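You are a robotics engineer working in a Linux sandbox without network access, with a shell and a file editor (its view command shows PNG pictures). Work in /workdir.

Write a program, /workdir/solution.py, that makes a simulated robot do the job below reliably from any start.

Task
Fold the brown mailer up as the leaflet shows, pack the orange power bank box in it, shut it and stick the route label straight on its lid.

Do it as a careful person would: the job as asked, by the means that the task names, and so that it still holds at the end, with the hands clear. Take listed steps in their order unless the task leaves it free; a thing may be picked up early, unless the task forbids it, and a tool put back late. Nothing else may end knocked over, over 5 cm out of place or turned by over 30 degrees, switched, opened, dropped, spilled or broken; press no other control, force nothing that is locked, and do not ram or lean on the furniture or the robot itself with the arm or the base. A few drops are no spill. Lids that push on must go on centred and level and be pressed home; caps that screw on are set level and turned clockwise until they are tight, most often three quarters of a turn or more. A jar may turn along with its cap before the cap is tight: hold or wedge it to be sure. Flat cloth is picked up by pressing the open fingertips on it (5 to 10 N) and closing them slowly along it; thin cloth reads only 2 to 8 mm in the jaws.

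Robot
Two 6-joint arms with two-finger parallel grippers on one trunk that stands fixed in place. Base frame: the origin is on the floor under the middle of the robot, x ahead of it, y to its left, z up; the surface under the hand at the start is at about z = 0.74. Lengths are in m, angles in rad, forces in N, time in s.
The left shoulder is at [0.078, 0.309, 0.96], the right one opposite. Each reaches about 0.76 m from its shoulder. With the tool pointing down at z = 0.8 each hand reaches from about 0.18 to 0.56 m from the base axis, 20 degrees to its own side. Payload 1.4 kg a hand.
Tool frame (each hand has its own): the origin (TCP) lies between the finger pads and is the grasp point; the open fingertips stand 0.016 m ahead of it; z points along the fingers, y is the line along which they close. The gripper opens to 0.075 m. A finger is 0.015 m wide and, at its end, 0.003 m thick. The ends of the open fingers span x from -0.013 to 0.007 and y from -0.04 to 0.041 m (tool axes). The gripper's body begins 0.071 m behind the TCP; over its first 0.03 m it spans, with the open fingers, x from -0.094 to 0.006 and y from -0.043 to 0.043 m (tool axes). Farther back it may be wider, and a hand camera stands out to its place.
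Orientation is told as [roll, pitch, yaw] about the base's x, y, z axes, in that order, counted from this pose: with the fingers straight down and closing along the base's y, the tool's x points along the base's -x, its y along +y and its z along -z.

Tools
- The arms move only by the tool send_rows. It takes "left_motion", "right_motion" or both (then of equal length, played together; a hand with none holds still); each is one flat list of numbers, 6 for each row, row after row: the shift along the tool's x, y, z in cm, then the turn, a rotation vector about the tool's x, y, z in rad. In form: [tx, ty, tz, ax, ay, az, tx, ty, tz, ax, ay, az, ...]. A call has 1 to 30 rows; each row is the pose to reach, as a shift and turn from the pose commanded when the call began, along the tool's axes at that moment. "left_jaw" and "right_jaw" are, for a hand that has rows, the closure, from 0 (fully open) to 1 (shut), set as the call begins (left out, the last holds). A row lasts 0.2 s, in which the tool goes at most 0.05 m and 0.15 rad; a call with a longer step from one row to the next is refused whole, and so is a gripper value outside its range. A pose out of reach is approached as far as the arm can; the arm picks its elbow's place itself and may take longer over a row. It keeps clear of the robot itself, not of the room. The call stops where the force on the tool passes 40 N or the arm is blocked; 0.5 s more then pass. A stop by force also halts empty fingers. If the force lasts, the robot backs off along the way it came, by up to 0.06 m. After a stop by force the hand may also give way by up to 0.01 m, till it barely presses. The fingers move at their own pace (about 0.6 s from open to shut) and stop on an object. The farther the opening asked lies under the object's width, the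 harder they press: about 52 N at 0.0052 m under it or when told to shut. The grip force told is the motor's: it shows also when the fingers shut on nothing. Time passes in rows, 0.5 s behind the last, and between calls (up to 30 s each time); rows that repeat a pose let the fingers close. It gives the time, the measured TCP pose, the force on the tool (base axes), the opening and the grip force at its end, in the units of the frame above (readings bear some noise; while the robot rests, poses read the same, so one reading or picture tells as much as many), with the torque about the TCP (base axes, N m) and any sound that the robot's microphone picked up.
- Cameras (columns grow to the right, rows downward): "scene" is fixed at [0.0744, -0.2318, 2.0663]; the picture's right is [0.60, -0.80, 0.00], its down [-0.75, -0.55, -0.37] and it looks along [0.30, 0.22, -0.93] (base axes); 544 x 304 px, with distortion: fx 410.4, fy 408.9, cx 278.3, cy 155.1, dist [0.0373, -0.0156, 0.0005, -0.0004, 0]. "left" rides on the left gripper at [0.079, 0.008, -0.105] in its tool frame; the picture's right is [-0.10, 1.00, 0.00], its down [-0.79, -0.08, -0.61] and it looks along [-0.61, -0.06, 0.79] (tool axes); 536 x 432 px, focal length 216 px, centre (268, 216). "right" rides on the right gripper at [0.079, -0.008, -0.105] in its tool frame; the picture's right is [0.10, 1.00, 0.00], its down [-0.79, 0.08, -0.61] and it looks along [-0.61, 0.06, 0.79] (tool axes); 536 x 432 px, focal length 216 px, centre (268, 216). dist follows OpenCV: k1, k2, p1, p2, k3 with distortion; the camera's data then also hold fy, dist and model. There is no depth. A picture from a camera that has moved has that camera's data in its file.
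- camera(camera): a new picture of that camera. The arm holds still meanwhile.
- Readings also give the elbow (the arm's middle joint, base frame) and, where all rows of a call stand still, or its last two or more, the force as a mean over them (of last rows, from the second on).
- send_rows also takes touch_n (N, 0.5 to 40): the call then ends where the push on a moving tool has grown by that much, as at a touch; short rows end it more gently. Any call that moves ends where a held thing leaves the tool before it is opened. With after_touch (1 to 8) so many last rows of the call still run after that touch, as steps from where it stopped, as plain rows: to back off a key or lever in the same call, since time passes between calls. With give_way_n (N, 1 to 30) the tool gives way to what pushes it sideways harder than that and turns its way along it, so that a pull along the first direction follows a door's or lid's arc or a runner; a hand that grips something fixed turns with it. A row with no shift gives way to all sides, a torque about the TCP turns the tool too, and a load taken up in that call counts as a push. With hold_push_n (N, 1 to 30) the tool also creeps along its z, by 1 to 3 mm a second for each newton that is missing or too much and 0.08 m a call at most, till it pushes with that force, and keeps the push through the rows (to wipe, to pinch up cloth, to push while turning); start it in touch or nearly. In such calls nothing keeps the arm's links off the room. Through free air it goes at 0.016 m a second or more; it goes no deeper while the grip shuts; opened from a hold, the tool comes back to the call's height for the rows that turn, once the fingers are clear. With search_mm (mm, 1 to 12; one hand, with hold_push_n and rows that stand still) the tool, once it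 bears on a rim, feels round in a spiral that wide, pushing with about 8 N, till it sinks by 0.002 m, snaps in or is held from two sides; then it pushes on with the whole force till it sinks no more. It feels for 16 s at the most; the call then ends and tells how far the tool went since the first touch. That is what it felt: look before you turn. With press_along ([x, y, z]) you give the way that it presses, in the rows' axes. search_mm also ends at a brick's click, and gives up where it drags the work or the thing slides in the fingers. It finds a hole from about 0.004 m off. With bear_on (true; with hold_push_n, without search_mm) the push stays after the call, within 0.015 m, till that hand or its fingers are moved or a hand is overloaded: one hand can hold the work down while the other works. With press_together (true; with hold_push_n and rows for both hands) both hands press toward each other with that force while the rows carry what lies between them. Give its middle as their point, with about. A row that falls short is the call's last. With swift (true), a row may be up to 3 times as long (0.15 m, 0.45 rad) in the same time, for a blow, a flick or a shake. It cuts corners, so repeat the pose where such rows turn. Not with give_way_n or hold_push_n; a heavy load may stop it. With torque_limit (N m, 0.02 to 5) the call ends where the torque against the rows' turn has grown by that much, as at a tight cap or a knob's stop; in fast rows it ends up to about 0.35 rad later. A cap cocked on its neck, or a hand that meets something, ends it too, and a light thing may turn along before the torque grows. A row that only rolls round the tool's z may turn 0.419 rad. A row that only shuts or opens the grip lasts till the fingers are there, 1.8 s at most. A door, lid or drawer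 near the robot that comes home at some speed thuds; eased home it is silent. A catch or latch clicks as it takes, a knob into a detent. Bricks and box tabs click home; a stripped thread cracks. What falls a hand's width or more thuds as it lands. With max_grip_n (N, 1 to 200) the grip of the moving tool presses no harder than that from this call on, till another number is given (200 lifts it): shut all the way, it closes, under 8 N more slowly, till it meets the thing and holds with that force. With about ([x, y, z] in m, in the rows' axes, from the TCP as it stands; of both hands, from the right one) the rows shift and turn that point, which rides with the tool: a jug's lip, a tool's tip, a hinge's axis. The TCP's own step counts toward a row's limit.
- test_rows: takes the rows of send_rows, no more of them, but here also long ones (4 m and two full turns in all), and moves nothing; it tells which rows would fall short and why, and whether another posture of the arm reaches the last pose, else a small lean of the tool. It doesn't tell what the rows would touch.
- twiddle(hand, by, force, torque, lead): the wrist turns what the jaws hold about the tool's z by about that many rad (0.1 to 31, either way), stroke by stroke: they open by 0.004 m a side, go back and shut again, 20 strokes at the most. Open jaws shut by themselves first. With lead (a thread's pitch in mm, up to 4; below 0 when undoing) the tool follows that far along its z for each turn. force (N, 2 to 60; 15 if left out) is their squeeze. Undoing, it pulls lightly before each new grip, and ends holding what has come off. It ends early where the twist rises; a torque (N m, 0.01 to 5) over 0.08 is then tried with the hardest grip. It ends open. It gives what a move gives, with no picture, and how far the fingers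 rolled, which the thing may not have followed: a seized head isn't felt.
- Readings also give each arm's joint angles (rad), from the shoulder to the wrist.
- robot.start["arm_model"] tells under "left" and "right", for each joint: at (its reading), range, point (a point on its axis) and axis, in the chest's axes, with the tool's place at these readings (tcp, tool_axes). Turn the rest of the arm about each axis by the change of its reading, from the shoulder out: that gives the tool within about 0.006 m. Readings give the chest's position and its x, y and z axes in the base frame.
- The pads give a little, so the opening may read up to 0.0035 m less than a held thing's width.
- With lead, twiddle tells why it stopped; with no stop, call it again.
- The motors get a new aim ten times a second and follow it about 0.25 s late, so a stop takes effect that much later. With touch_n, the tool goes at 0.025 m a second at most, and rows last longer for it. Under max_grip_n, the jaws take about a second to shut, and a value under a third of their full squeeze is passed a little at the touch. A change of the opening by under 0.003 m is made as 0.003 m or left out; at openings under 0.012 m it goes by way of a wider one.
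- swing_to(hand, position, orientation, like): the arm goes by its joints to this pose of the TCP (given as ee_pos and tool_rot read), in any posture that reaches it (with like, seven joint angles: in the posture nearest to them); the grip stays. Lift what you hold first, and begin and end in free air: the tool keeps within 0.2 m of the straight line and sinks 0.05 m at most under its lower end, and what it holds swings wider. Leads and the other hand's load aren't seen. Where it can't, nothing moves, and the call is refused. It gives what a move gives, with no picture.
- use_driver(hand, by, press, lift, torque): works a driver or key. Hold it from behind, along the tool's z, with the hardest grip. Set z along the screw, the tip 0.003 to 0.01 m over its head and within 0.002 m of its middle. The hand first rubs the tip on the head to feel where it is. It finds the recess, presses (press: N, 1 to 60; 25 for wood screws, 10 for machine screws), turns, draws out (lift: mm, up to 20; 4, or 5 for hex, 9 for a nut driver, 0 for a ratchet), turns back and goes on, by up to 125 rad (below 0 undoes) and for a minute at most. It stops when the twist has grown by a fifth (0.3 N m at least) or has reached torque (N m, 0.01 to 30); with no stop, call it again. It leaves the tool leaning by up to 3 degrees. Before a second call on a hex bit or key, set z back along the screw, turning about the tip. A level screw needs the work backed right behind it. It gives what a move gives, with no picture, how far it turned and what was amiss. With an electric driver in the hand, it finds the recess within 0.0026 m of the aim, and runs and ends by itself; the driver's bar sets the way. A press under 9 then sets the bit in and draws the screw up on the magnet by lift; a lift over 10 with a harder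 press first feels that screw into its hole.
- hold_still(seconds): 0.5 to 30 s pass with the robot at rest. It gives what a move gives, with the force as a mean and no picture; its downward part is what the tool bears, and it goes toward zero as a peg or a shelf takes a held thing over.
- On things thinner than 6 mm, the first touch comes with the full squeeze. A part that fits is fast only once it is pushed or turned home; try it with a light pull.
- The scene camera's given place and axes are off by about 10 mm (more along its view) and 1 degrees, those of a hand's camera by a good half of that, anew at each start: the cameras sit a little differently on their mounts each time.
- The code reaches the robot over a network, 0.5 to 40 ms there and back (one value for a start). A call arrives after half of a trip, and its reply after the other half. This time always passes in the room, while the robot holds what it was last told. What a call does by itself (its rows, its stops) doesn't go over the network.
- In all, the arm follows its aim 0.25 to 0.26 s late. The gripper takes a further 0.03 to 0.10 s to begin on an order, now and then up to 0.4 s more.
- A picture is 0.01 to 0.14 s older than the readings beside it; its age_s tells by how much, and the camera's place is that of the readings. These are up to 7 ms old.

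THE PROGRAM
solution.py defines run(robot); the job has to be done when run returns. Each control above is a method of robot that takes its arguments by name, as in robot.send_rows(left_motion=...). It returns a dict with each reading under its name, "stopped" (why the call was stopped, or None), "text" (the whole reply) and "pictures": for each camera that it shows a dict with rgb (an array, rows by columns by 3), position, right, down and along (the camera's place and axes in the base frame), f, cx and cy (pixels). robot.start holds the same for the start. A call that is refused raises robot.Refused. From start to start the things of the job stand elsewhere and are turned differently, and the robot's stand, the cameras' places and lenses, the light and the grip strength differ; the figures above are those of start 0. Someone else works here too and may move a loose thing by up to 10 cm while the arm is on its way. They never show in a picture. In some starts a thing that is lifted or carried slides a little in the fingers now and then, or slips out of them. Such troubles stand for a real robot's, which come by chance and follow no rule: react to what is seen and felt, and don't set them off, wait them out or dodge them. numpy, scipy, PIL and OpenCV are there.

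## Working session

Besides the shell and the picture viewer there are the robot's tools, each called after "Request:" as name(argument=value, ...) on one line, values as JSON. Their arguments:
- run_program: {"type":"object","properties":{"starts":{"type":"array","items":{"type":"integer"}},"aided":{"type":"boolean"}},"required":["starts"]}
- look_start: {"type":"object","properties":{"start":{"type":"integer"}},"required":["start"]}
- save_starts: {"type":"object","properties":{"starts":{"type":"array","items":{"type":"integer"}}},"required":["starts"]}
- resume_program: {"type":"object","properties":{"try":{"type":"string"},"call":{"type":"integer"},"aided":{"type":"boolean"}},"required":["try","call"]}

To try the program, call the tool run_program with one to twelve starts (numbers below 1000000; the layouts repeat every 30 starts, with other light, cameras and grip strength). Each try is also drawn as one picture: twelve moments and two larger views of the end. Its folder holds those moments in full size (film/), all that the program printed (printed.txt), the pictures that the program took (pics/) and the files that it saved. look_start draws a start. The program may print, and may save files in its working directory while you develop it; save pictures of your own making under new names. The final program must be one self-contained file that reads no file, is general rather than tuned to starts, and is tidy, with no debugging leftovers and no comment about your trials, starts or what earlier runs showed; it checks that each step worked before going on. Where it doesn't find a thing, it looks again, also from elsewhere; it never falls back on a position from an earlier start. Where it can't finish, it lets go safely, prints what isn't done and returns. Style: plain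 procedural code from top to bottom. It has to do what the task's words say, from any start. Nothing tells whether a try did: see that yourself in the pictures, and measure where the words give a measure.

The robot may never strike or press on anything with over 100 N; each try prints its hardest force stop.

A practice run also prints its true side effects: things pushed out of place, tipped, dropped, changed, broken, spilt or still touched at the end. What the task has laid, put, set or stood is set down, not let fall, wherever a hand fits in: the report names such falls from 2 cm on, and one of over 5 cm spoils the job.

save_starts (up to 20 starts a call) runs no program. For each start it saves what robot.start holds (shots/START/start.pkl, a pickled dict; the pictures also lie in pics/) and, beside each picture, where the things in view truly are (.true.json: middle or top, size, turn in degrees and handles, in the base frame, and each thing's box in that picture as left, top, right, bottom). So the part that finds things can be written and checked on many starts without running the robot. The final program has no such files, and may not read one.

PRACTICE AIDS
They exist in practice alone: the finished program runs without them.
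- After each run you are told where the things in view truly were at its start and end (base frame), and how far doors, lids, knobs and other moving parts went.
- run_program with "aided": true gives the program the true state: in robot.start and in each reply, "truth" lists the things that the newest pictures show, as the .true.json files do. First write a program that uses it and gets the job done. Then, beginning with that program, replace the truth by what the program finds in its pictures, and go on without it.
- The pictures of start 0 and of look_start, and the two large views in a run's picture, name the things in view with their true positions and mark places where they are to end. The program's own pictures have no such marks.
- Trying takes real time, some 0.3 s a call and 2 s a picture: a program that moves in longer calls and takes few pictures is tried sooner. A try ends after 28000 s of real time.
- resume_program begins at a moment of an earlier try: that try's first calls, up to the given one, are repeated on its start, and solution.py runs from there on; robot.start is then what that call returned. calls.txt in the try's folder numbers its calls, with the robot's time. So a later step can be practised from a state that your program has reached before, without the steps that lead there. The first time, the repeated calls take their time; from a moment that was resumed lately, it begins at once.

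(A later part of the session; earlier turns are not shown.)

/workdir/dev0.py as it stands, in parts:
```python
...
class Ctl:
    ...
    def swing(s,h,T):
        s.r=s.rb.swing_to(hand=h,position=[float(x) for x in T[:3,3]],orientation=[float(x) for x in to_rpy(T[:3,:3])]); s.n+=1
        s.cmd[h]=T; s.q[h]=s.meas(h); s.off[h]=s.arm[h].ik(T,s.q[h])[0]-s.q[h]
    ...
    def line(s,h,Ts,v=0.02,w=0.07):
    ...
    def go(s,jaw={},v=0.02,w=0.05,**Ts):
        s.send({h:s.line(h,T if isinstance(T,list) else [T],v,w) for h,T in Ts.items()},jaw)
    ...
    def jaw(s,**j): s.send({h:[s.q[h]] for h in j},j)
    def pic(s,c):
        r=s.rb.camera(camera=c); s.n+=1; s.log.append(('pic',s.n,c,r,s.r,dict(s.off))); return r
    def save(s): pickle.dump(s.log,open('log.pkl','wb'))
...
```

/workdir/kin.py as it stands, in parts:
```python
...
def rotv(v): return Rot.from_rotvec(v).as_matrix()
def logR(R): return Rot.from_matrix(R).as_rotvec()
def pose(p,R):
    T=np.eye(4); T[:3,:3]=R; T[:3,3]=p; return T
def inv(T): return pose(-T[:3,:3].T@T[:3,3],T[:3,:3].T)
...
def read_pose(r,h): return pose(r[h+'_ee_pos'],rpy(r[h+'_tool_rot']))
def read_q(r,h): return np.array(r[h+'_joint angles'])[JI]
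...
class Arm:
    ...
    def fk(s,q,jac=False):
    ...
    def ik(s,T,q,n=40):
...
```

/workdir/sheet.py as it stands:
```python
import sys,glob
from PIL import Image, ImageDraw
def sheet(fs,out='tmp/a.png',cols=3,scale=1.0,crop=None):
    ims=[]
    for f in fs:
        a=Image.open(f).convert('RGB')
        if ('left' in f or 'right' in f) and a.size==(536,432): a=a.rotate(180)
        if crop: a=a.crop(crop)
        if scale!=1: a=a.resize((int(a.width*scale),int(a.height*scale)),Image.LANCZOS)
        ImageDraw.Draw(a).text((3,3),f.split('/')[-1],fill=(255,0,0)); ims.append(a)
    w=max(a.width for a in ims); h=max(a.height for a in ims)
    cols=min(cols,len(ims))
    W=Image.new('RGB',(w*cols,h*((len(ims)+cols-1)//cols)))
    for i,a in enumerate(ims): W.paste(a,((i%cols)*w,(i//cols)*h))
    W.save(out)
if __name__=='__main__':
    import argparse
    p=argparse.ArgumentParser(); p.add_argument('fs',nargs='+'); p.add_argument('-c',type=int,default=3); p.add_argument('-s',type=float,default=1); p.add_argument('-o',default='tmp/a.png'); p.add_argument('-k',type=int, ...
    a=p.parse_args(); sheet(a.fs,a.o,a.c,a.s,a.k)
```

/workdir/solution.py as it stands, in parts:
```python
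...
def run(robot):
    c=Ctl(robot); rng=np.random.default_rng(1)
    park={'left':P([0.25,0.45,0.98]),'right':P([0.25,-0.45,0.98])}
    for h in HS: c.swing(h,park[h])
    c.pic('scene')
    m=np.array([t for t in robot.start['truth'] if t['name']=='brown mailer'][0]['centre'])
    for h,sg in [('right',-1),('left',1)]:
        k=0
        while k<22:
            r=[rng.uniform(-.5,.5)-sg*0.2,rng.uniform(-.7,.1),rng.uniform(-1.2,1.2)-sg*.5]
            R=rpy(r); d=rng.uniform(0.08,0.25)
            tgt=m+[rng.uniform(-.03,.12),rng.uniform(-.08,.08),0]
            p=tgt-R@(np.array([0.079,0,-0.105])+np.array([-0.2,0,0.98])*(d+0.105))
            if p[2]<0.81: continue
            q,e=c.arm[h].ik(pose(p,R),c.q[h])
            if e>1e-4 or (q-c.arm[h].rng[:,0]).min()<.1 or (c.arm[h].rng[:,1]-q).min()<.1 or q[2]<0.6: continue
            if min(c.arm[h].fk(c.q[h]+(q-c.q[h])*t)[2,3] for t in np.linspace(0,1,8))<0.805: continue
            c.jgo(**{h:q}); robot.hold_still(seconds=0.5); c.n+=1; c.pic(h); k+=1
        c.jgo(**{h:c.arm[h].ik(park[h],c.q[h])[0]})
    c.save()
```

View /workdir/tmp/a.png

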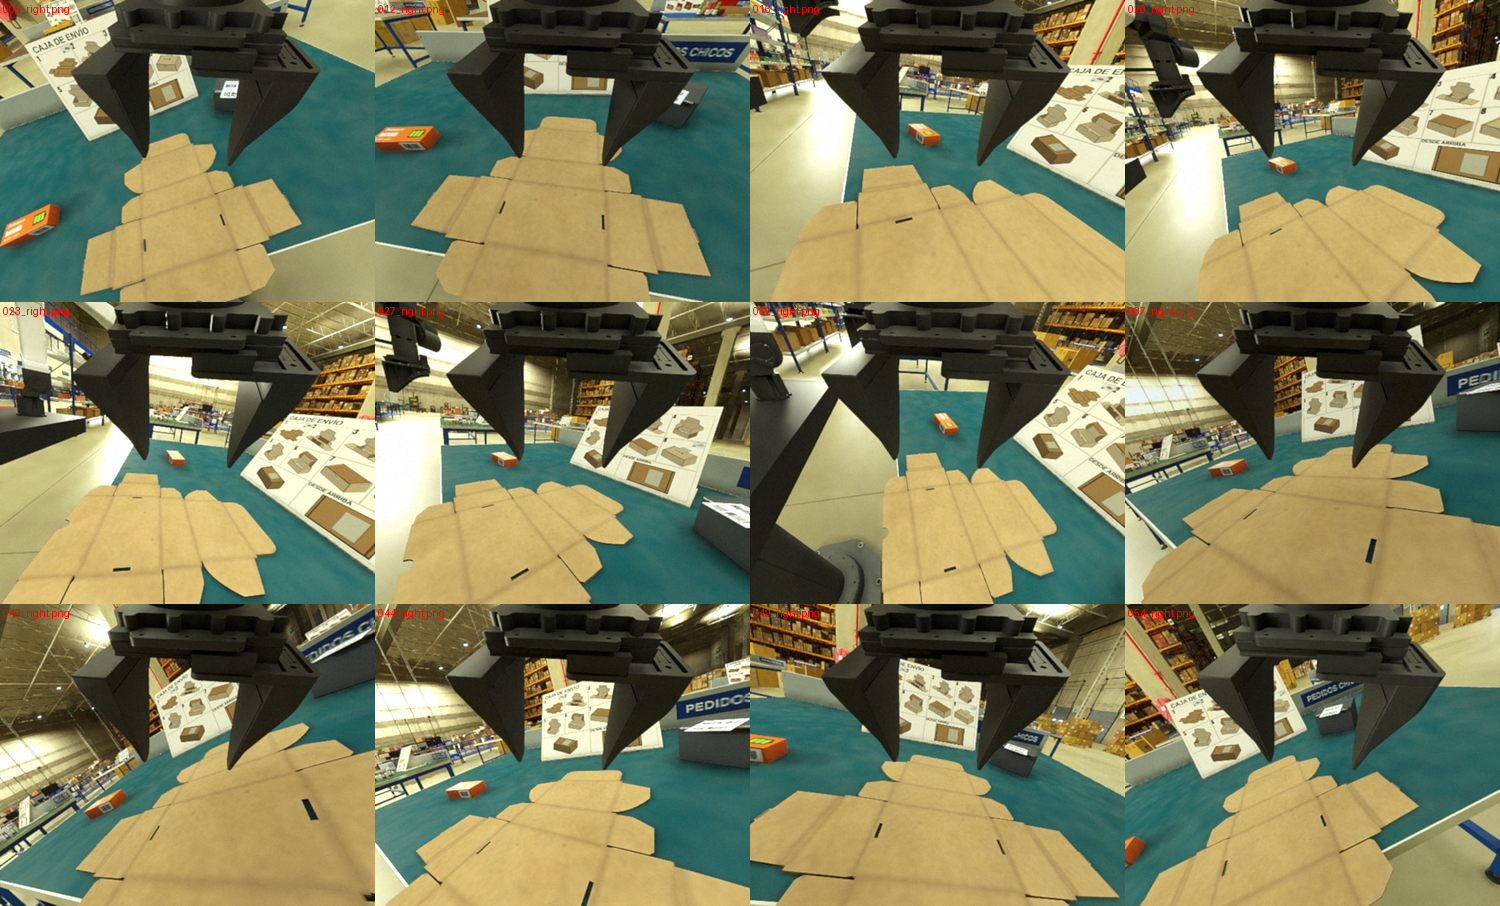

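```bash
cd /workdir; cat > an2.py <<'EOF'
import pickle,cv2
from kin import *
log=pickle.load(open('runs/006_start17/log.pkl','rb'))
pics=[e for e in log if e[0]=='pic']
def cam(p): return pose(p['position'],np.array([p['right'],p['down'],p['along']]).T)
ims=[]
for e in pics[1:3]+pics[7:8]:
    p=e[3]['pictures'][e[2]]; C=inv(cam(p))
    X,Y=np.meshgrid(np.arange(-250,250,1.),np.arange(300,-150,-1.))
    W=np.stack([0.425+Y/1000,-0.052-X/1000,0*X+0.743],-1); c=W@C[:3,:3].T+C[:3,3]
    u=(c[...,0]/c[...,2]*p['f']+p['cx']).astype('f4'); v=(c[...,1]/c[...,2]*p['f']+p['cy']).astype('f4')
    ims.append(cv2.remap(p['rgb'],u,v,cv2.INTER_CUBIC))
cv2.imwrite('tmp/a.png',np.hstack(ims)[...,::-1])
EOF
python3 an2.py; python3 sheet.py runs/006_start17/pics/012_right.png -s 3 -k 30 150 506 432 -o tmp/b.png
```

```text
(no output)
```

View /workdir/tmp/a.png

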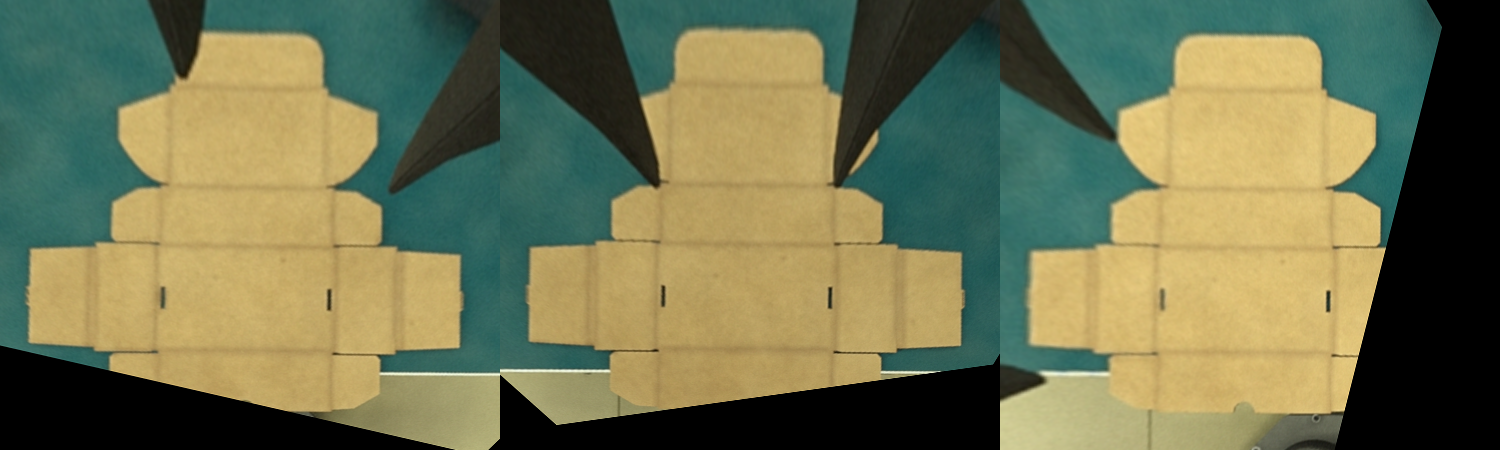

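```bash
cd /workdir; cat > an3.py <<'EOF'
import pickle,cv2,sys
from kin import *
from scipy.ndimage import map_coordinates
from scipy.optimize import least_squares
half=np.array([(0,-110.5),(85,-110.5),(113,-109),(133,-97),(133,-58),(129,-54),(148,-53),(149,-49),(212,-46),(212,46),(149,49),(148,53),(129,54),(133,58),(133,97),(113,109),(84,112),(105,122),(118,139),(127,158),(127,186),(78,204),(77,210),(72,211),(72,245),(67,258),(54,263),(0,263)],float)
if len(sys.argv)>1: half=np.load('half.npy')
def outline(half,step=4):
    poly=np.vstack([half,half[-2:0:-1]*[-1,1]]); pts=[];nr=[];idx=[]
    for i,(a,b) in enumerate(zip(poly,np.roll(poly,-1,0))):
        L=np.linalg.norm(b-a); n=int(L/step)
        if L<9: continue
        for t in (np.arange(n)+.5)/n:
            if 2<t*L<L-2: pts.append(a+(b-a)*t); nr.append(np.array([b[1]-a[1],a[0]-b[0]])/L); idx.append(i)
    return np.array(pts)/1000,np.array(nr),np.array(idx)
def cam(p): return pose(p['position'],np.array([p['right'],p['down'],p['along']]).T)
def proj(C,p,X):
    c=(X-C[:3,3])@C[:3,:3]; return c[:,:2]/c[:,2:]*p['f']+[p['cx']-.5,p['cy']-.5],c[:,2]
def fit(p,C,pts,nr):
    im=p['rgb'].astype('f4')
    for rng in [14,10,6,4,3,3]:
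        facing=((C[:2,3]-pts)*nr).sum(1)>0
        X=np.c_[pts,np.where(facing,0.0,0.003)]; u,z=proj(C,p,X)
        t=proj(C,p,X+1e-4*np.c_[-nr[:,1],nr[:,0],0*z])[0]-u; t/=np.linalg.norm(t,axis=1)[:,None]; n=np.c_[t[:,1],-t[:,0]]
        o=proj(C,p,X+1e-4*np.c_[nr,0*z])[0]-u; n*=np.sign((o*n).sum(1))[:,None]
        s=np.arange(-rng-3,rng+3.01,.5); S=u[:,None]+n[:,None]*s[:,None]
        col=np.stack([map_coordinates(im[...,k],[S[...,1],S[...,0]],order=1) for k in range(3)],-1)
        f=col[...,0]-col[...,1]*.8; g=f[:,4:-8]-f[:,8:-4]; k=g[:,1:-1].argmax(1)+1; i=np.arange(len(k))
        a,b,c=g[i,k-1],g[i,k],g[i,k+1]; d=s[k+6]+.25*np.clip((a-c)/(a-2*b+c-1e-6),-1,1)
        ci,co=col[i,k],col[i,k+12]
        ok=(z>.02)&(ci[:,0]>ci[:,2]*1.3)&(ci[:,0]>70)&(co[:,1]>co[:,0]*1.3)&(S.min((1,2))>0)&(S[...,0].max(1)<535)&(S[...,1].max(1)<431)
        m=u+n*d[:,None]
        def res(x): return ((proj(C@pose(x[:3],rotv(x[3:])),p,X[ok])[0]-m[ok])*n[ok]).sum(1)
        r=least_squares(res,np.zeros(6),loss='cauchy',f_scale=rng/6); C=C@pose(r.x[:3],rotv(r.x[3:]))
    return C,ok.sum(),np.median(np.abs(r.fun)),(X[ok],n[ok],m[ok],np.where(ok)[0])
if __name__=='__main__':
    pts,nr,idx=outline(half); out={}
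    X,Y=np.meshgrid(np.arange(-10,230,.25),np.arange(275,-120,-.25)); acc=np.zeros(X.shape+(3,)); wt=np.zeros(X.shape)
    for run in ['006_start17','006_start22']:
        log=pickle.load(open(f'runs/{run}/log.pkl','rb')); T={t['name']:t for e in log if e[0]=='pic' for t in e[3]['truth']}
        m=T['brown mailer']; M=pose(m['centre'][:2]+[0.74],rotv([0,0,np.radians(m['yaw'])])); out[run]=[]
        for e in log:
            if e[0]!='pic' or e[2]=='scene': continue
            p=e[3]['pictures'][e[2]]; C0=inv(M)@cam(p); C,n,r,obs=fit(p,C0,pts,nr); D=inv(C0)@C
            out[run].append(dict(h=e[2],C=M@C,C0=M@C0,n=n,r=r,rd=e[4],off=e[5],obs=obs,M=M,p={k:v for k,v in p.items() if k!='rgb'}))
            if run[-2:]=='17' and e[2]=='right':print(e[1],e[2],n,'%.2f'%r,np.round(D[:3,3]*1000,1),np.round(np.degrees(logR(D[:3,:3])),2))
            if n>120 and r<.5:
              for sg in (1,-1):
                W=np.c_[sg*X.ravel()/1e3,Y.ravel()/1e3,0*X.ravel()+.003]; u,z=proj(C,p,W); u=u.reshape(X.shape+(2,)).astype('f4')
                I=cv2.remap(p['rgb'],u[...,0],u[...,1],cv2.INTER_CUBIC).astype(float); d=W-C[:3,3]; dist=np.linalg.norm(d,axis=1)
                w=((-d[:,2]/dist)**4/z**2).reshape(X.shape)*(cv2.erode((I[...,1]>55).astype('u1'),np.ones((1,1)))>0)*(z>0).reshape(X.shape); acc+=I*w[...,None]; wt+=w
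    pickle.dump(out,open('tmp/fits.pkl','wb'))
    I=(acc/(wt[...,None]+1e-9)).astype('u1')[...,::-1].copy()
    for x in range(0,230,20): cv2.line(I,(int((x+10)*4),0),(int((x+10)*4),1580),(255,255,255),1); cv2.putText(I,str(x),(int((x+10)*4)+2,12),0,.45,(0,0,255))
    for y in range(-120,275,20): cv2.line(I,(0,int((275-y)*4)),(960,int((275-y)*4)),(255,255,255),1); cv2.putText(I,str(y),(925,int((275-y)*4)-2),0,.45,(0,0,255))
    cv2.imwrite('tmp/a.png',I)
EOF
python3 an3.py
```

```text
7 right 260 0.27 [-1.7 -3.5  3.7] [-0.08 -0.11 -0.91]
10 right 235 0.20 [-2.  -4.9  2.3] [ 0.11 -0.03 -0.65]
13 right 151 0.19 [ 1.6 -7.5  0.8] [ 0.67 -0.46 -0.87]
16 right 204 0.22 [ 1.2 -5.6  1.9] [ 0.51  0.03 -0.99]
19 right 207 0.25 [ -3.2 -12.5   1.9] [-0.66  0.83 -0.89]
22 right 219 0.26 [-3.  -8.2 -0.2] [-0.04  0.32 -0.7 ]
26 right 213 0.24 [-2.6 -7.4  1.7] [-0.04  0.28 -0.71]
30 right 199 0.19 [-1.7 -4.9 -0.1] [ 0.25  0.33 -1.14]
33 right 181 0.14 [-1.9 -4.4 -0.8] [ 0.42  0.34 -1.12]
36 right 223 0.17 [-0.8 -6.4  0.4] [ 0.3   0.35 -0.82]
40 right 250 0.20 [-2.7 -6.8  1.4] [ 0.13  0.19 -0.82]
44 right 239 0.15 [-1.3 -5.7 -0.2] [ 0.08  0.04 -1.08]
48 right 254 0.29 [ 1.3 -4.8  2.1] [ 0.1 -0.2 -1.1]
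52 right 236 0.18 [ 0.3 -5.9 -0.2] [ 0.24 -0.12 -1.05]
56 right 201 0.26 [-2.8 -4.2  3.1] [ 0.29  0.18 -0.7 ]
60 right 270 0.14 [-0.6 -6.1 -0.1] [ 0.07  0.04 -1.08]
64 right 219 0.26 [-2.7 -4.1  3.1] [ 0.12  0.24 -0.73]
67 right 209 0.20 [-1.8 -6.9  1.2] [ 0.49  0.27 -0.81]
70 right 200 0.18 [-2.6 -7.1 -0.2] [ 0.4   0.56 -1.01]
74 right 221 0.24 [-0.8 -6.4  1.2] [-0.    0.48 -0.85]
77 right 220 0.21 [-0.6 -6.   2.8] [ 0.02  0.19 -0.49]
81 right 233 0.19 [-0.3 -7.4  1.1] [-0.03  0.36 -0.88]
numpy/_core/fromnumeric.py:3860: RuntimeWarning: Mean of empty slice.
  return _methods._mean(a, axis=axis, dtype=dtype,
numpy/_core/_methods.py:144: RuntimeWarning: invalid value encountered in scalar divide
  ret = ret.dtype.type(ret / rcount)
```

View /workdir/tmp/a.png

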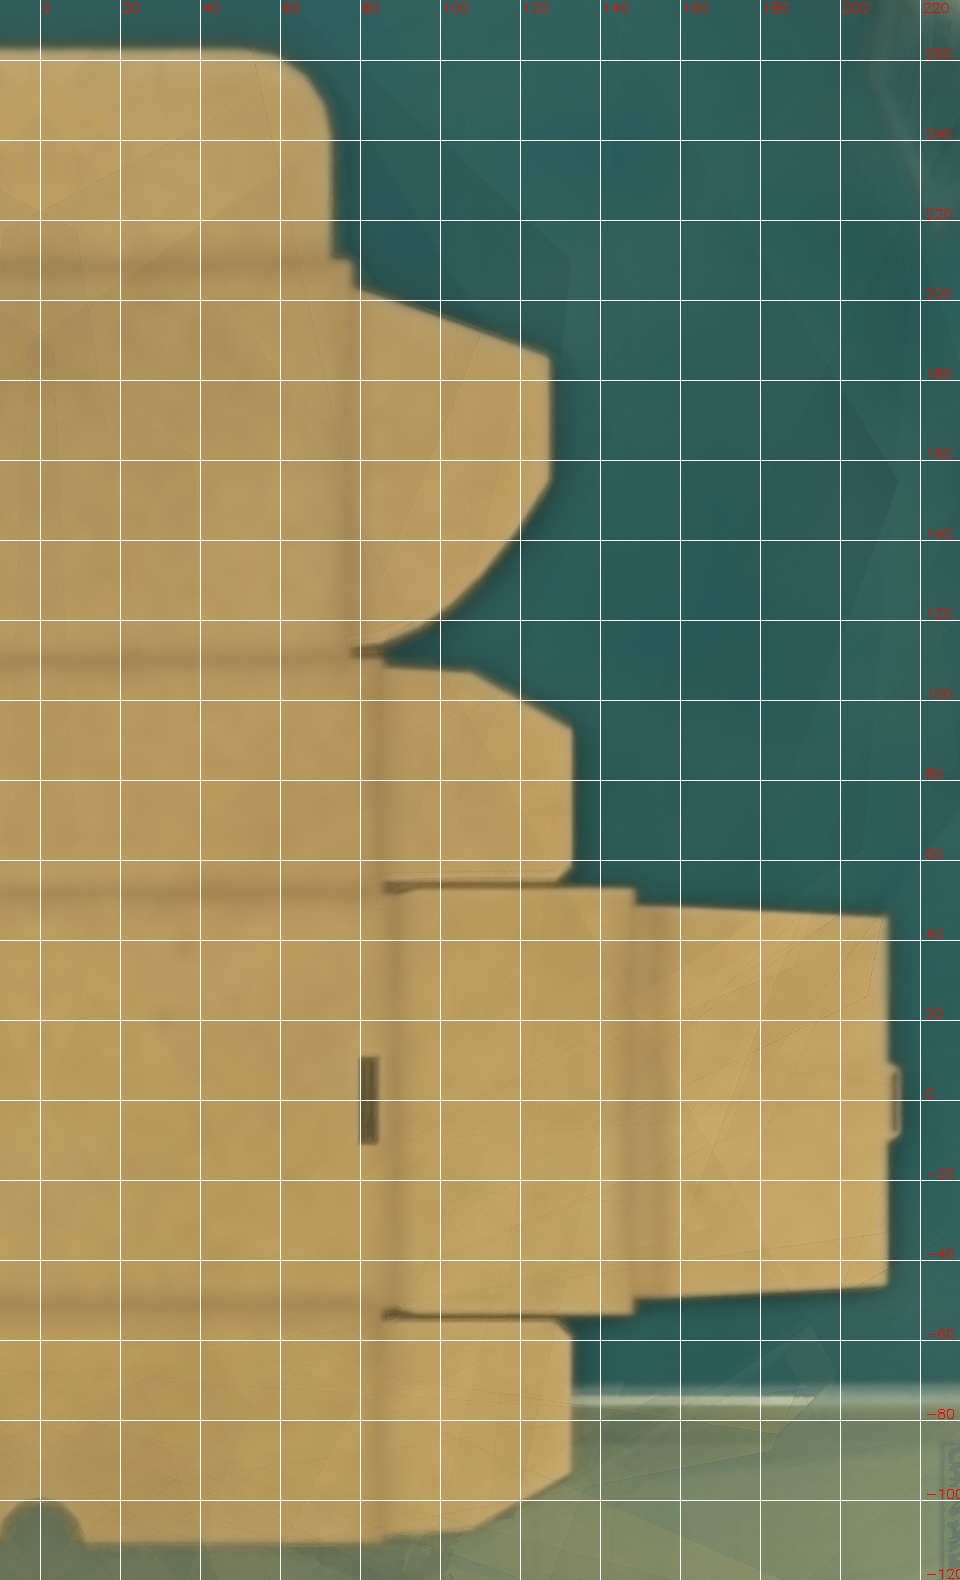

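```bash
cd /workdir; python3 - <<'EOF'
import numpy as np
half=np.array([(0,-100.5),(7.5,-103.5),(11,-111.2),(85,-111.2),(85,-108.8),(107.5,-108),(132.3,-93.5),(132.3,-59),(128,-54.8),(128,-53.3),(147.6,-53.3),(147.6,-49.3),(210.8,-46.3),(210.8,-10),(213.8,-8),(213.8,8),(210.8,10),(210.8,46.3),(147.6,49.3),(147.6,53.3),(128,53.3),(128,54.8),(132.3,59),(132.3,93.5),(107.5,108),(85.5,108.8),(85,114.5),(94.5,118.8),(103,124.8),(112,134),(120,145),(126.7,156),(126.7,186.5),(77.5,204),(77.5,211),(72.3,211),(72.3,243),(69.5,253),(61.5,261),(50,264.3),(0,264.3)],float)
np.save('half.npy',half)
EOF
sed -i 's/if run\[-2:\]==.17. and e\[2\]==.right.:print/if len(out[run])%4==0:print/; s/for rng in \[14,10,6,4,3,3\]/for rng in [24,20,14,10,6,4,3,3]/' an3.py; python3 an3.py 1 2>/dev/null
```

```text
16 right 196 0.17 [-0.5 -7.2  1.5] [ 0.27  0.29 -1.08]
30 right 194 0.18 [-1.1 -5.3  0.3] [ 0.21  0.3  -1.24]
44 right 233 0.16 [ 0.1 -7.8  0. ] [-0.24 -0.13 -1.09]
60 right 264 0.15 [ 0.3 -8.3  0.6] [-0.18 -0.   -1.19]
74 right 216 0.15 [ 0.3 -8.3  1.6] [-0.29  0.3  -0.75]
89 left 175 0.12 [-14.2   2.8  -3.5] [-0.5   2.59 -0.06]
101 left 182 0.22 [-9.6 -2.7 -7.5] [-1.85  1.37 -2.01]
115 left 205 0.12 [-11.9  -4.7  -5. ] [-1.42  2.24 -0.21]
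128 left 173 0.13 [-7.6 -4.  -5.8] [-1.27  1.17 -3.5 ]
141 left 171 0.12 [-13.6  -2.7  -3.2] [-1.46  2.96 -1.44]
154 left 200 0.15 [-11.4  -4.3  -5.8] [-1.62  1.84 -0.56]
16 right 158 0.12 [ 4.8  5.7 20.1] [-4.28  1.44 -2.75]
31 right 231 0.17 [ 1.6 10.5 18.1] [-3.69  1.12 -5.4 ]
45 right 203 0.14 [-3.5  3.2 20.6] [-2.56  1.22 -6.51]
59 right 220 0.24 [5.4 3.3 7.6] [-0.92  2.94  1.04]
75 right 163 0.21 [-0.5 -1.1 18. ] [-4.41  3.22 -2.51]
91 left 267 0.11 [ 6.3 -0.8 -0.7] [ 0.85 -1.43  3.98]
106 left 166 0.06 [8.8 4.7 4.8] [ 2.17 -1.88  3.67]
119 left 170 0.12 [ 6.2 -1.1  4.5] [-1.52 -1.81  3.88]
133 left 266 0.26 [ 4.5 -3.7  3.3] [-1.94 -1.98  4.26]
149 left 231 0.13 [5.4 2.9 2.4] [ 2.03 -1.5   3.68]
162 left 233 0.25 [ 6.8 -0.1  2.8] [-0.2  -1.29  4.85]
```

```bash
cd /workdir; cat > an4.py <<'EOF'
import pickle
from kin import *
from scipy.optimize import least_squares
F=pickle.load(open('tmp/fits.pkl','rb'))
np.set_printoptions(precision=1,suppress=True,linewidth=220)
def grav(arm,q):
    T,J,P=arm.fk(q,True); A=J[3:].T
    com=[(P[1]+P[2])/2,(P[2]+P[3])/2,P[4],T[:3,3]+T[:3,:3]@[-.035,0,-.1]]; ms=[1.2,1.0,.5,.8]; first=[1,2,4,5]
    tau=np.zeros(6)
    for c,m,f in zip(com,ms,first):
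        for j in range(f+1): tau[j]+=A[j]@np.cross(c-P[j],[0,0,-9.81*m])
    return tau
for run in F:
    st=pickle.load(open(f'runs/{run}/log.pkl','rb'))[0][1]
    for h in ['left','right']:
        arm=Arm(st,h); D=[d for d in F[run] if d['h']==h and d['n']>120 and d['r']<.4]
        Q=[];Mn=[]
        for d in D:
            T=read_pose(d['rd'],h); Mn.append(inv(T)@d['C0'])
        M0=pose(np.mean([m[:3,3] for m in Mn],0),Rot.from_matrix([m[:3,:3] for m in Mn]).mean().as_matrix())
        Q=[arm.ik(d['C0']@inv(M0),read_q(d['rd'],h))[0] for d in D]; G=[grav(arm,q) for q in Q]; S=[np.sign(d['off'][h]) for d in D]
        def res(x,mode):
            M=M0@pose(x[:3],rotv(x[3:6])); r=[]
            for d,q,g,s in zip(D,Q,G,S):
                dq=x[6:12]+(x[12:18]*g if mode>0 else 0)+(x[18:24]*s if mode in(2,4) else 0)+(x[24:30]*np.tanh(g/.03) if mode>2 else 0)
                E=inv(d['C'])@arm.fk(q+dq)@M; r+=list(E[:3,3]*1e3)+list(logR(E[:3,:3])*300)
            return np.r_[r,x*10]
        print(run,h,len(D))
        for mode in range(5):
            r=least_squares(res,np.zeros(30),args=(mode,),loss='soft_l1'); e=r.fun[:-30].reshape(-1,6)
            print(' ',mode,'rms',e.std(0),*(r.x.reshape(5,6)*1e3 if mode in (0,4) else []))
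EOF
python3 an4.py
```

```text
006_start17 left 22
  0 rms [1.9 2.5 1.6 0.7 1.  1.1] [ -8.4  -2.3  -6.   -3.1  20.5 -14.3] [  4.4 -27.   48.8 -54.2  11.2  25.3] [0. 0. 0. 0. 0. 0.] [0. 0. 0. 0. 0. 0.] [0. 0. 0. 0. 0. 0.]
  1 rms [1.7 2.2 1.5 0.7 1.  0.9]
  2 rms [1.7 2.1 1.5 0.8 0.9 0.9]
  3 rms [1.7 2.2 1.5 0.7 1.  1. ]
  4 rms [1.7 2.1 1.5 0.8 0.9 1. ] [ -8.   -2.9  -5.6  -6.1  20.4 -16.6] [  5.3 -20.4  20.6 -24.9  11.3  27.1] [ 0.   1.5  0.3  5.6  7.6 -5.6] [-0.8 -0.5 -1.2 -1.3 -0.2 -0.8] [  0.  -20.4  20.6 -24.9   0.7   7. ]
006_start17 right 22
  0 rms [1.5 1.  0.8 1.2 1.3 0.9] [ 0.4 -5.8  1.6  0.7  0.4 -8.7] [-0.1 -3.9 11.2 -8.6  4.5 -7.1] [0. 0. 0. 0. 0. 0.] [0. 0. 0. 0. 0. 0.] [0. 0. 0. 0. 0. 0.]
  1 rms [1.4 1.  0.7 0.9 1.3 0.6]
  2 rms [1.1 1.  0.6 0.8 1.1 0.4]
  3 rms [1.4 1.  0.7 0.9 1.3 0.6]
  4 rms [1.1 1.  0.6 0.8 1.1 0.4] [ -0.1  -6.8   1.5  -1.1  -1.6 -10.4] [ 0.4 -5.8 -1.  -5.6  2.7 -7.2] [-0.   1.1  1.4 14.  -3.3 15.8] [-3.2 -0.6 -0.9 -1.7 -2.4 -1.3] [-0.  -5.8 -1.  -5.3  0.8 -0.9]
006_start22 left 22
  0 rms [2.4 1.7 0.9 1.1 1.2 1.2] [  2.5   4.9   1.7   1.9 -22.8  24.3] [ 10.2   8.3   2.    5.1  37.8 -34.4] [0. 0. 0. 0. 0. 0.] [0. 0. 0. 0. 0. 0.] [0. 0. 0. 0. 0. 0.]
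  1 rms [2.3 1.8 1.  1.1 1.2 1. ]
  2 rms [1.8 1.7 0.7 1.3 0.9 0.9]
  3 rms [2.4 1.8 0.9 1.1 1.2 0.7]
  4 rms [1.8 1.7 0.7 1.3 0.8 0.8] [  3.5   4.    1.1  -0.6 -21.4  23.9] [ 12.5   4.5   0.2 -15.4  37.7 -33.3] [ 0.   0.3 -1.2  6.7 -9.7 -5.9] [-4.3 -0.1 -0.2 -1.5 -1.3 -1.9] [-0.   4.5  0.2 22.4  3.5 -0.4]
006_start22 right 22
  0 rms [2.9 3.9 2.3 1.9 1.  1.3] [  2.4   2.9  11.7 -11.7   4.6 -27.1] [  6.2 -30.   40.1 -76.8 -26.1 -23.8] [0. 0. 0. 0. 0. 0.] [0. 0. 0. 0. 0. 0.] [0. 0. 0. 0. 0. 0.]
  1 rms [2.6 2.4 2.1 1.7 1.3 1.2]
  2 rms [2.5 2.4 2.1 1.8 1.  1.1]
  3 rms [2.6 2.4 2.  1.7 1.2 1.3]
  4 rms [2.5 2.4 2.1 1.8 0.9 1.2] [  2.2   0.4  14.  -12.8   2.2 -29. ] [  3.7 -33.6  16.9 -70.5 -32.6 -23.7] [ -0.    3.6   0.7  17.6 -10.6  14.1] [-0.9 -0.4 -1.7 -2.  -3.3 -2.1] [ -0.  -33.6  16.9  -3.5   5.1   6.4]
```

```bash
cd /workdir; cat > an5.py <<'EOF'
import pickle
from kin import *
from scipy.optimize import least_squares
exec(open('an4.py').read().split('for run in F')[0])
for run in F:
    st=pickle.load(open(f'runs/{run}/log.pkl','rb'))[0][1]
    for h in ['left','right']:
        arm=Arm(st,h); D=[d for d in F[run] if d['h']==h and d['n']>120 and d['r']<.4]
        Mn=[inv(read_pose(d['rd'],h))@d['C0'] for d in D]
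        M0=pose(np.mean([m[:3,3] for m in Mn],0),Rot.from_matrix([m[:3,:3] for m in Mn]).mean().as_matrix())
        Q=[arm.ik(d['C0']@inv(M0),read_q(d['rd'],h))[0] for d in D]; G=[grav(arm,q) for q in Q]; S=[np.sign(d['off'][h]) for d in D]
        def res(x,mode,full=False):
            M=M0@pose(x[:3],rotv(x[3:6])); r=[]; B=D[0]['M']@pose([x[30],x[31],x[33]*(mode&8>0)],rotv([x[34]*(mode&8>0),x[35]*(mode&8>0),x[32]]))@inv(D[0]['M'])
            for d,q,g,s in zip(D,Q,G,S):
                dq=x[6:12]+(x[12:18]*g if mode&1 else 0)+(x[18:24]*s if mode&2 else 0)+(x[24:30]*np.tanh(g/.03) if mode&4 else 0)
                E=inv(B@d['C'])@arm.fk(q+dq)@M; r+=list(E[:3,3]*1e3)+list(logR(E[:3,:3])*300)
            return np.r_[r,x*10]
        print(run,h,len(D))
        for mode in [0,1,2,3,7,8,15]:
            r=least_squares(res,np.zeros(36),args=(mode,),loss='soft_l1'); e=r.fun[:-36].reshape(-1,6)
            print(' ',mode,'rms',e.std(0),*(r.x.reshape(6,6)*1e3 if mode in (3,15) else []))
EOF
python3 an5.py
```

```text
006_start17 left 22
  0 rms [1.6 1.9 0.8 0.6 1.  0.9]
  1 rms [1.5 1.8 0.8 0.4 1.  0.7]
  2 rms [1.3 1.9 0.7 0.5 1.  0.5]
  3 rms [1.3 1.9 0.7 0.4 1.1 0.5] [ -5.5  -0.4  -3.6  -1.6  14.  -14.9] [ -1.   -3.2  13.8 -38.1  12.   21.3] [ 0.   0.7 -3.8 10.9  2.  -9.6] [-2.8 -0.6 -0.4 -1.  -1.5 -1.5] [-0.  0.  0.  0. -0.  0.] [ 1.8 11.  -4.2  0.   0.   0. ]
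  7 rms [1.3 1.9 0.7 0.4 1.1 0.4]
  8 rms [1.3 0.7 0.6 0.7 0.7 0.8]
  15 rms [1.  0.4 0.5 0.4 0.7 0.3] [ -5.6  -0.5  -3.9   0.4  15.9 -18.6] [ -1.9   7.1   0.6 -21.5  -5.3  25.6] [-0.   0.7 -0.9  8.9  8.   8.3] [-2.9 -1.5 -1.1 -1.3 -1.7 -1.9] [ -0.    7.1   0.6 -21.5   2.   -2.4] [  3.7   5.3  -2.4  -7.7 -25.   -6.1]
006_start17 right 22
  0 rms [1.5 0.9 0.9 1.2 1.3 0.9]
  1 rms [1.3 0.8 0.7 0.8 1.3 0.7]
  2 rms [1.2 1.  0.6 1.1 1.1 0.7]
  3 rms [1.1 0.8 0.6 0.8 1.1 0.4] [ 0.2 -7.2  1.5 -1.1 -3.2 -9.8] [  1.7 -19.1   1.7 -12.2   2.8  -5.7] [-0.   1.4  1.9 14.2  5.7  4.6] [-3.1 -0.5 -1.1 -1.9 -2.2 -1.4] [-0.  0. -0. -0.  0. -0.] [-0.1 -1.5 -2.1  0.   0.   0. ]
  7 rms [1.1 0.8 0.6 0.8 1.1 0.4]
  8 rms [1.3 0.7 0.9 1.  1.1 0.8]
  15 rms [1.  0.7 0.5 0.7 0.8 0.3] [ 0.2 -6.8  1.8 -1.2 -4.2 -8.3] [ 1.1 -8.1  1.  -5.8 -7.  -4. ] [  0.    1.3   2.3  13.   11.8 -11.1] [-2.8 -1.1 -1.4 -2.2 -2.1 -1.4] [-0.  -8.1  1.  -5.3  0.7 -0.5] [-2.1 -3.8 -2.8 -0.6 -8.9  7.1]
006_start22 left 22
  0 rms [1.5 1.7 0.9 0.8 1.2 1.1]
  1 rms [1.4 1.6 1.  0.7 1.1 0.9]
  2 rms [1.2 1.6 0.8 0.9 0.8 0.8]
  3 rms [1.2 1.6 0.7 0.7 0.8 0.7] [  5.    2.9  -0.2   0.3 -28.1  23. ] [  2.8  -7.7  13.6   2.9  40.1 -37.2] [ 0.   1.2 -1.7 12.2  0.2 -7.9] [-3.2 -0.6  0.2 -0.  -2.5 -1.9] [ 0. -0. -0.  0.  0.  0.] [-5.6  3.4  0.9  0.   0.   0. ]
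  7 rms [1.2 1.6 0.7 0.7 0.8 0.6]
  8 rms [1.3 0.9 0.9 0.7 1.1 0.9]
  15 rms [1.3 0.6 0.6 0.5 0.7 0.4] [  5.3   3.   -0.4   1.3 -28.   20.7] [  1.9   1.    6.1  -9.9  28.3 -35.2] [ 0.   1.2 -1.2 11.8  6.1 32.7] [-3.3 -1.8 -0.3 -0.3 -1.8 -1.2] [ 0.   1.   6.1 11.7  2.2 -2.5] [ -7.1  -0.2   1.5  -3.3 -16.2   6.5]
006_start22 right 22
  0 rms [1.8 1.  1.  1.4 1.1 0.9]
  1 rms [1.8 0.8 0.9 1.1 1.2 0.8]
  2 rms [1.6 0.9 0.9 1.1 1.1 0.5]
  3 rms [1.6 0.9 0.8 0.8 1.  0.5] [ -0.4   4.5  15.3 -10.5  13.5 -27.8] [ -3.5 -14.1  -8.3 -63.4 -28.  -30.7] [-0.   1.3  1.5  5.9  6.5 33.6] [-2.3 -0.7 -0.5 -0.9 -2.9 -1.2] [-0.  0.  0. -0. -0. -0.] [ 6.1 11.5  6.9  0.   0.   0. ]
  7 rms [1.6 0.9 0.9 0.7 1.  0.5]
  8 rms [1.7 0.9 1.  1.4 1.  0.9]
  15 rms [1.5 0.8 0.8 0.7 0.9 0.6] [ -0.1   5.6  14.9 -10.4  12.1 -26.8] [ -3.4  -8.2  -6.8 -57.7 -34.8 -28.9] [ 0.   1.4  1.2  7.  -5.  17.4] [-2.6 -1.  -0.5 -0.8 -3.1 -1. ] [-0.  -8.2 -6.8  0.   2.3 -1. ] [ 4.1 12.   6.   3.8  0.6  7.7]
```

```bash
cd /workdir
cat > solution.py <<'EOF'
import sys; sys.path.insert(0,'/workdir')
from dev0 import *
def look(eye,tgt,ang=0.3):
    d=np.array(tgt)-eye; d/=np.linalg.norm(d); y=np.cross([0,0,1],d); y/=np.linalg.norm(y); x=np.cross(y,d)
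    R=np.array([x,y,d]).T@rotv([0,ang,0]); return pose(eye-R@[.079,.008,-.105],R)
def run(robot):
    c=Ctl(robot)
    c.swing('left',P([0.25,0.4,0.98])); c.swing('right',P([0.35,-0.2,0.95]))
    for j in (0,.5,1):
        c.jaw(left=j,right=j); robot.hold_still(seconds=0.5); c.pic('left'); c.pic('right')
    c.jaw(left=0,right=0)
    c.go(right=P([0.38,-0.08,0.84]))
    c.go(left=look(np.array([0.33,0.17,0.90]),[0.39,-0.08,0.865],0.15))
    for j in (0,1):
      c.jaw(right=j)
      for yaw in ([-1.3,-.7,-.15,.4,.9,1.42,1.9,2.3][::1 if j==0 else -1]):
        c.go(right=P([0.38,-0.08,0.84],[0,0,yaw])); robot.hold_still(seconds=0.5); c.pic('left')
    c.save()
EOF
```

```text
(no output)
```

Request:
run_program(starts=[17])

```text
start 17: the program ran to its end; ended at 84 s after 68 calls; force stops 0; side effects: none; picture: runs/007_start17/film.png
truly, at the start (base frame, m): brown mailer middle [0.425, -0.052, 0.741], turned -90.0 degrees; orange power bank box middle [0.545, 0.309, 0.755], turned -81.0 degrees; brown mailer inside top [0.429, -0.052, 0.743], turned -90.0 degrees; route label middle [0.71, -0.286, 0.815], turned -124.0 degrees; brown mailer right inner wall middle [0.424, -0.235, 0.741], turned to -0.0 degrees (shut 90.0, open 0.0); brown mailer right wall top middle [0.424, -0.203, 0.741], turned to -0.0 degrees (shut 90.0, open 0.0); brown mailer left inner wall middle [0.425, 0.131, 0.741], turned to -0.0 degrees (shut 90.0, open 0.0); brown mailer right front ear middle [0.345, -0.159, 0.741], turned to -0.0 degrees (shut 90.0, open 0.0); brown mailer right outer wall middle [0.424, -0.17, 0.741], turned to -0.0 degrees (shut 90.0, open 0.0); brown mailer left wall top middle [0.425, 0.099, 0.741], turned to -0.0 degrees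 (shut 90.0, open 0.0)
truly, at the end (base frame, m): brown mailer middle [0.425, -0.052, 0.741], turned -90.0 degrees; orange power bank box middle [0.545, 0.309, 0.755], turned -81.0 degrees; brown mailer inside top [0.429, -0.052, 0.743], turned -90.0 degrees; route label middle [0.71, -0.286, 0.815], turned -124.0 degrees; brown mailer front wall middle [0.344, -0.052, 0.741], turned to -0.0 degrees (shut 90.0, open 0.0); brown mailer right front ear middle [0.345, -0.159, 0.741], turned to -0.0 degrees (shut 90.0, open 0.0); brown mailer right outer wall middle [0.424, -0.17, 0.741], turned to -0.0 degrees (shut 90.0, open 0.0); brown mailer right wall top middle [0.424, -0.203, 0.741], turned to -0.0 degrees (shut 90.0, open 0.0); brown mailer back wall middle [0.506, -0.052, 0.741], turned to -0.0 degrees (shut 90.0, open 0.0); brown mailer left front ear middle [0.346, 0.056, 0.741], turned to -0.0 degrees (shut 90.0, open 0.0); brown mailer right back ear middle [0.504, -0.16, 0.741], turned to 0.0 degrees (shut 90.0, open 0.0); brown mailer left outer wall middle [0.425, 0.066, 0.741], turned to -0.0 degrees (shut 90.0, open 0.0); brown mailer right inner wall middle [0.424, -0.235, 0.741], turned to -0.0 degrees (shut 90.0, open 0.0); brown mailer left back ear middle [0.505, 0.055, 0.741], turned to 0.0 degrees (shut 90.0, open 0.0); brown mailer left wall top middle [0.425, 0.099, 0.741], turned to -0.0 degrees (shut 90.0, open 0.0); brown mailer lid middle [0.585, -0.053, 0.741], turned to -0.0 degrees (shut 90.0, open 0.0)
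truly, parts that move: brown mailer right inner wall turns from 90 (shut) to 0 (open) degrees: -0 at the start, -0 to -0 on the way, -0 at the end; brown mailer right wall top turns from 90 (shut) to 0 (open) degrees: -0 at the start, -0 to -0 on the way, -0 at the end; brown mailer left inner wall turns from 90 (shut) to 0 (open) degrees: -0 at the start, -0 to -0 on the way, -0 at the end; brown mailer right front ear turns from 90 (shut) to 0 (open) degrees: -0 at the start, -0 to -0 on the way, -0 at the end; brown mailer right outer wall turns from 90 (shut) to 0 (open) degrees: -0 at the start, -0 to -0 on the way, -0 at the end; brown mailer left wall top turns from 90 (shut) to 0 (open) degrees: -0 at the start, -0 to -0 on the way, -0 at the end; brown mailer left front ear turns from 90 (shut) to 0 (open) degrees: -0 at the start, -0 to -0 on the way, -0 at the end; brown mailer front wall turns from 90 (shut) to 0 (open) degrees: -0 at the start, -0 to -0 on the way, -0 at the end
```

```bash
cd /workdir; F=($(ls runs/007_start17/pics/*left.png)); python3 sheet.py ${F[@]:4:8} ${F[12]} ${F[14]} ${F[17]} ${F[19]} -c 4 -s 1.5 -k 130 130 400 400
```

```text
(no output)
```

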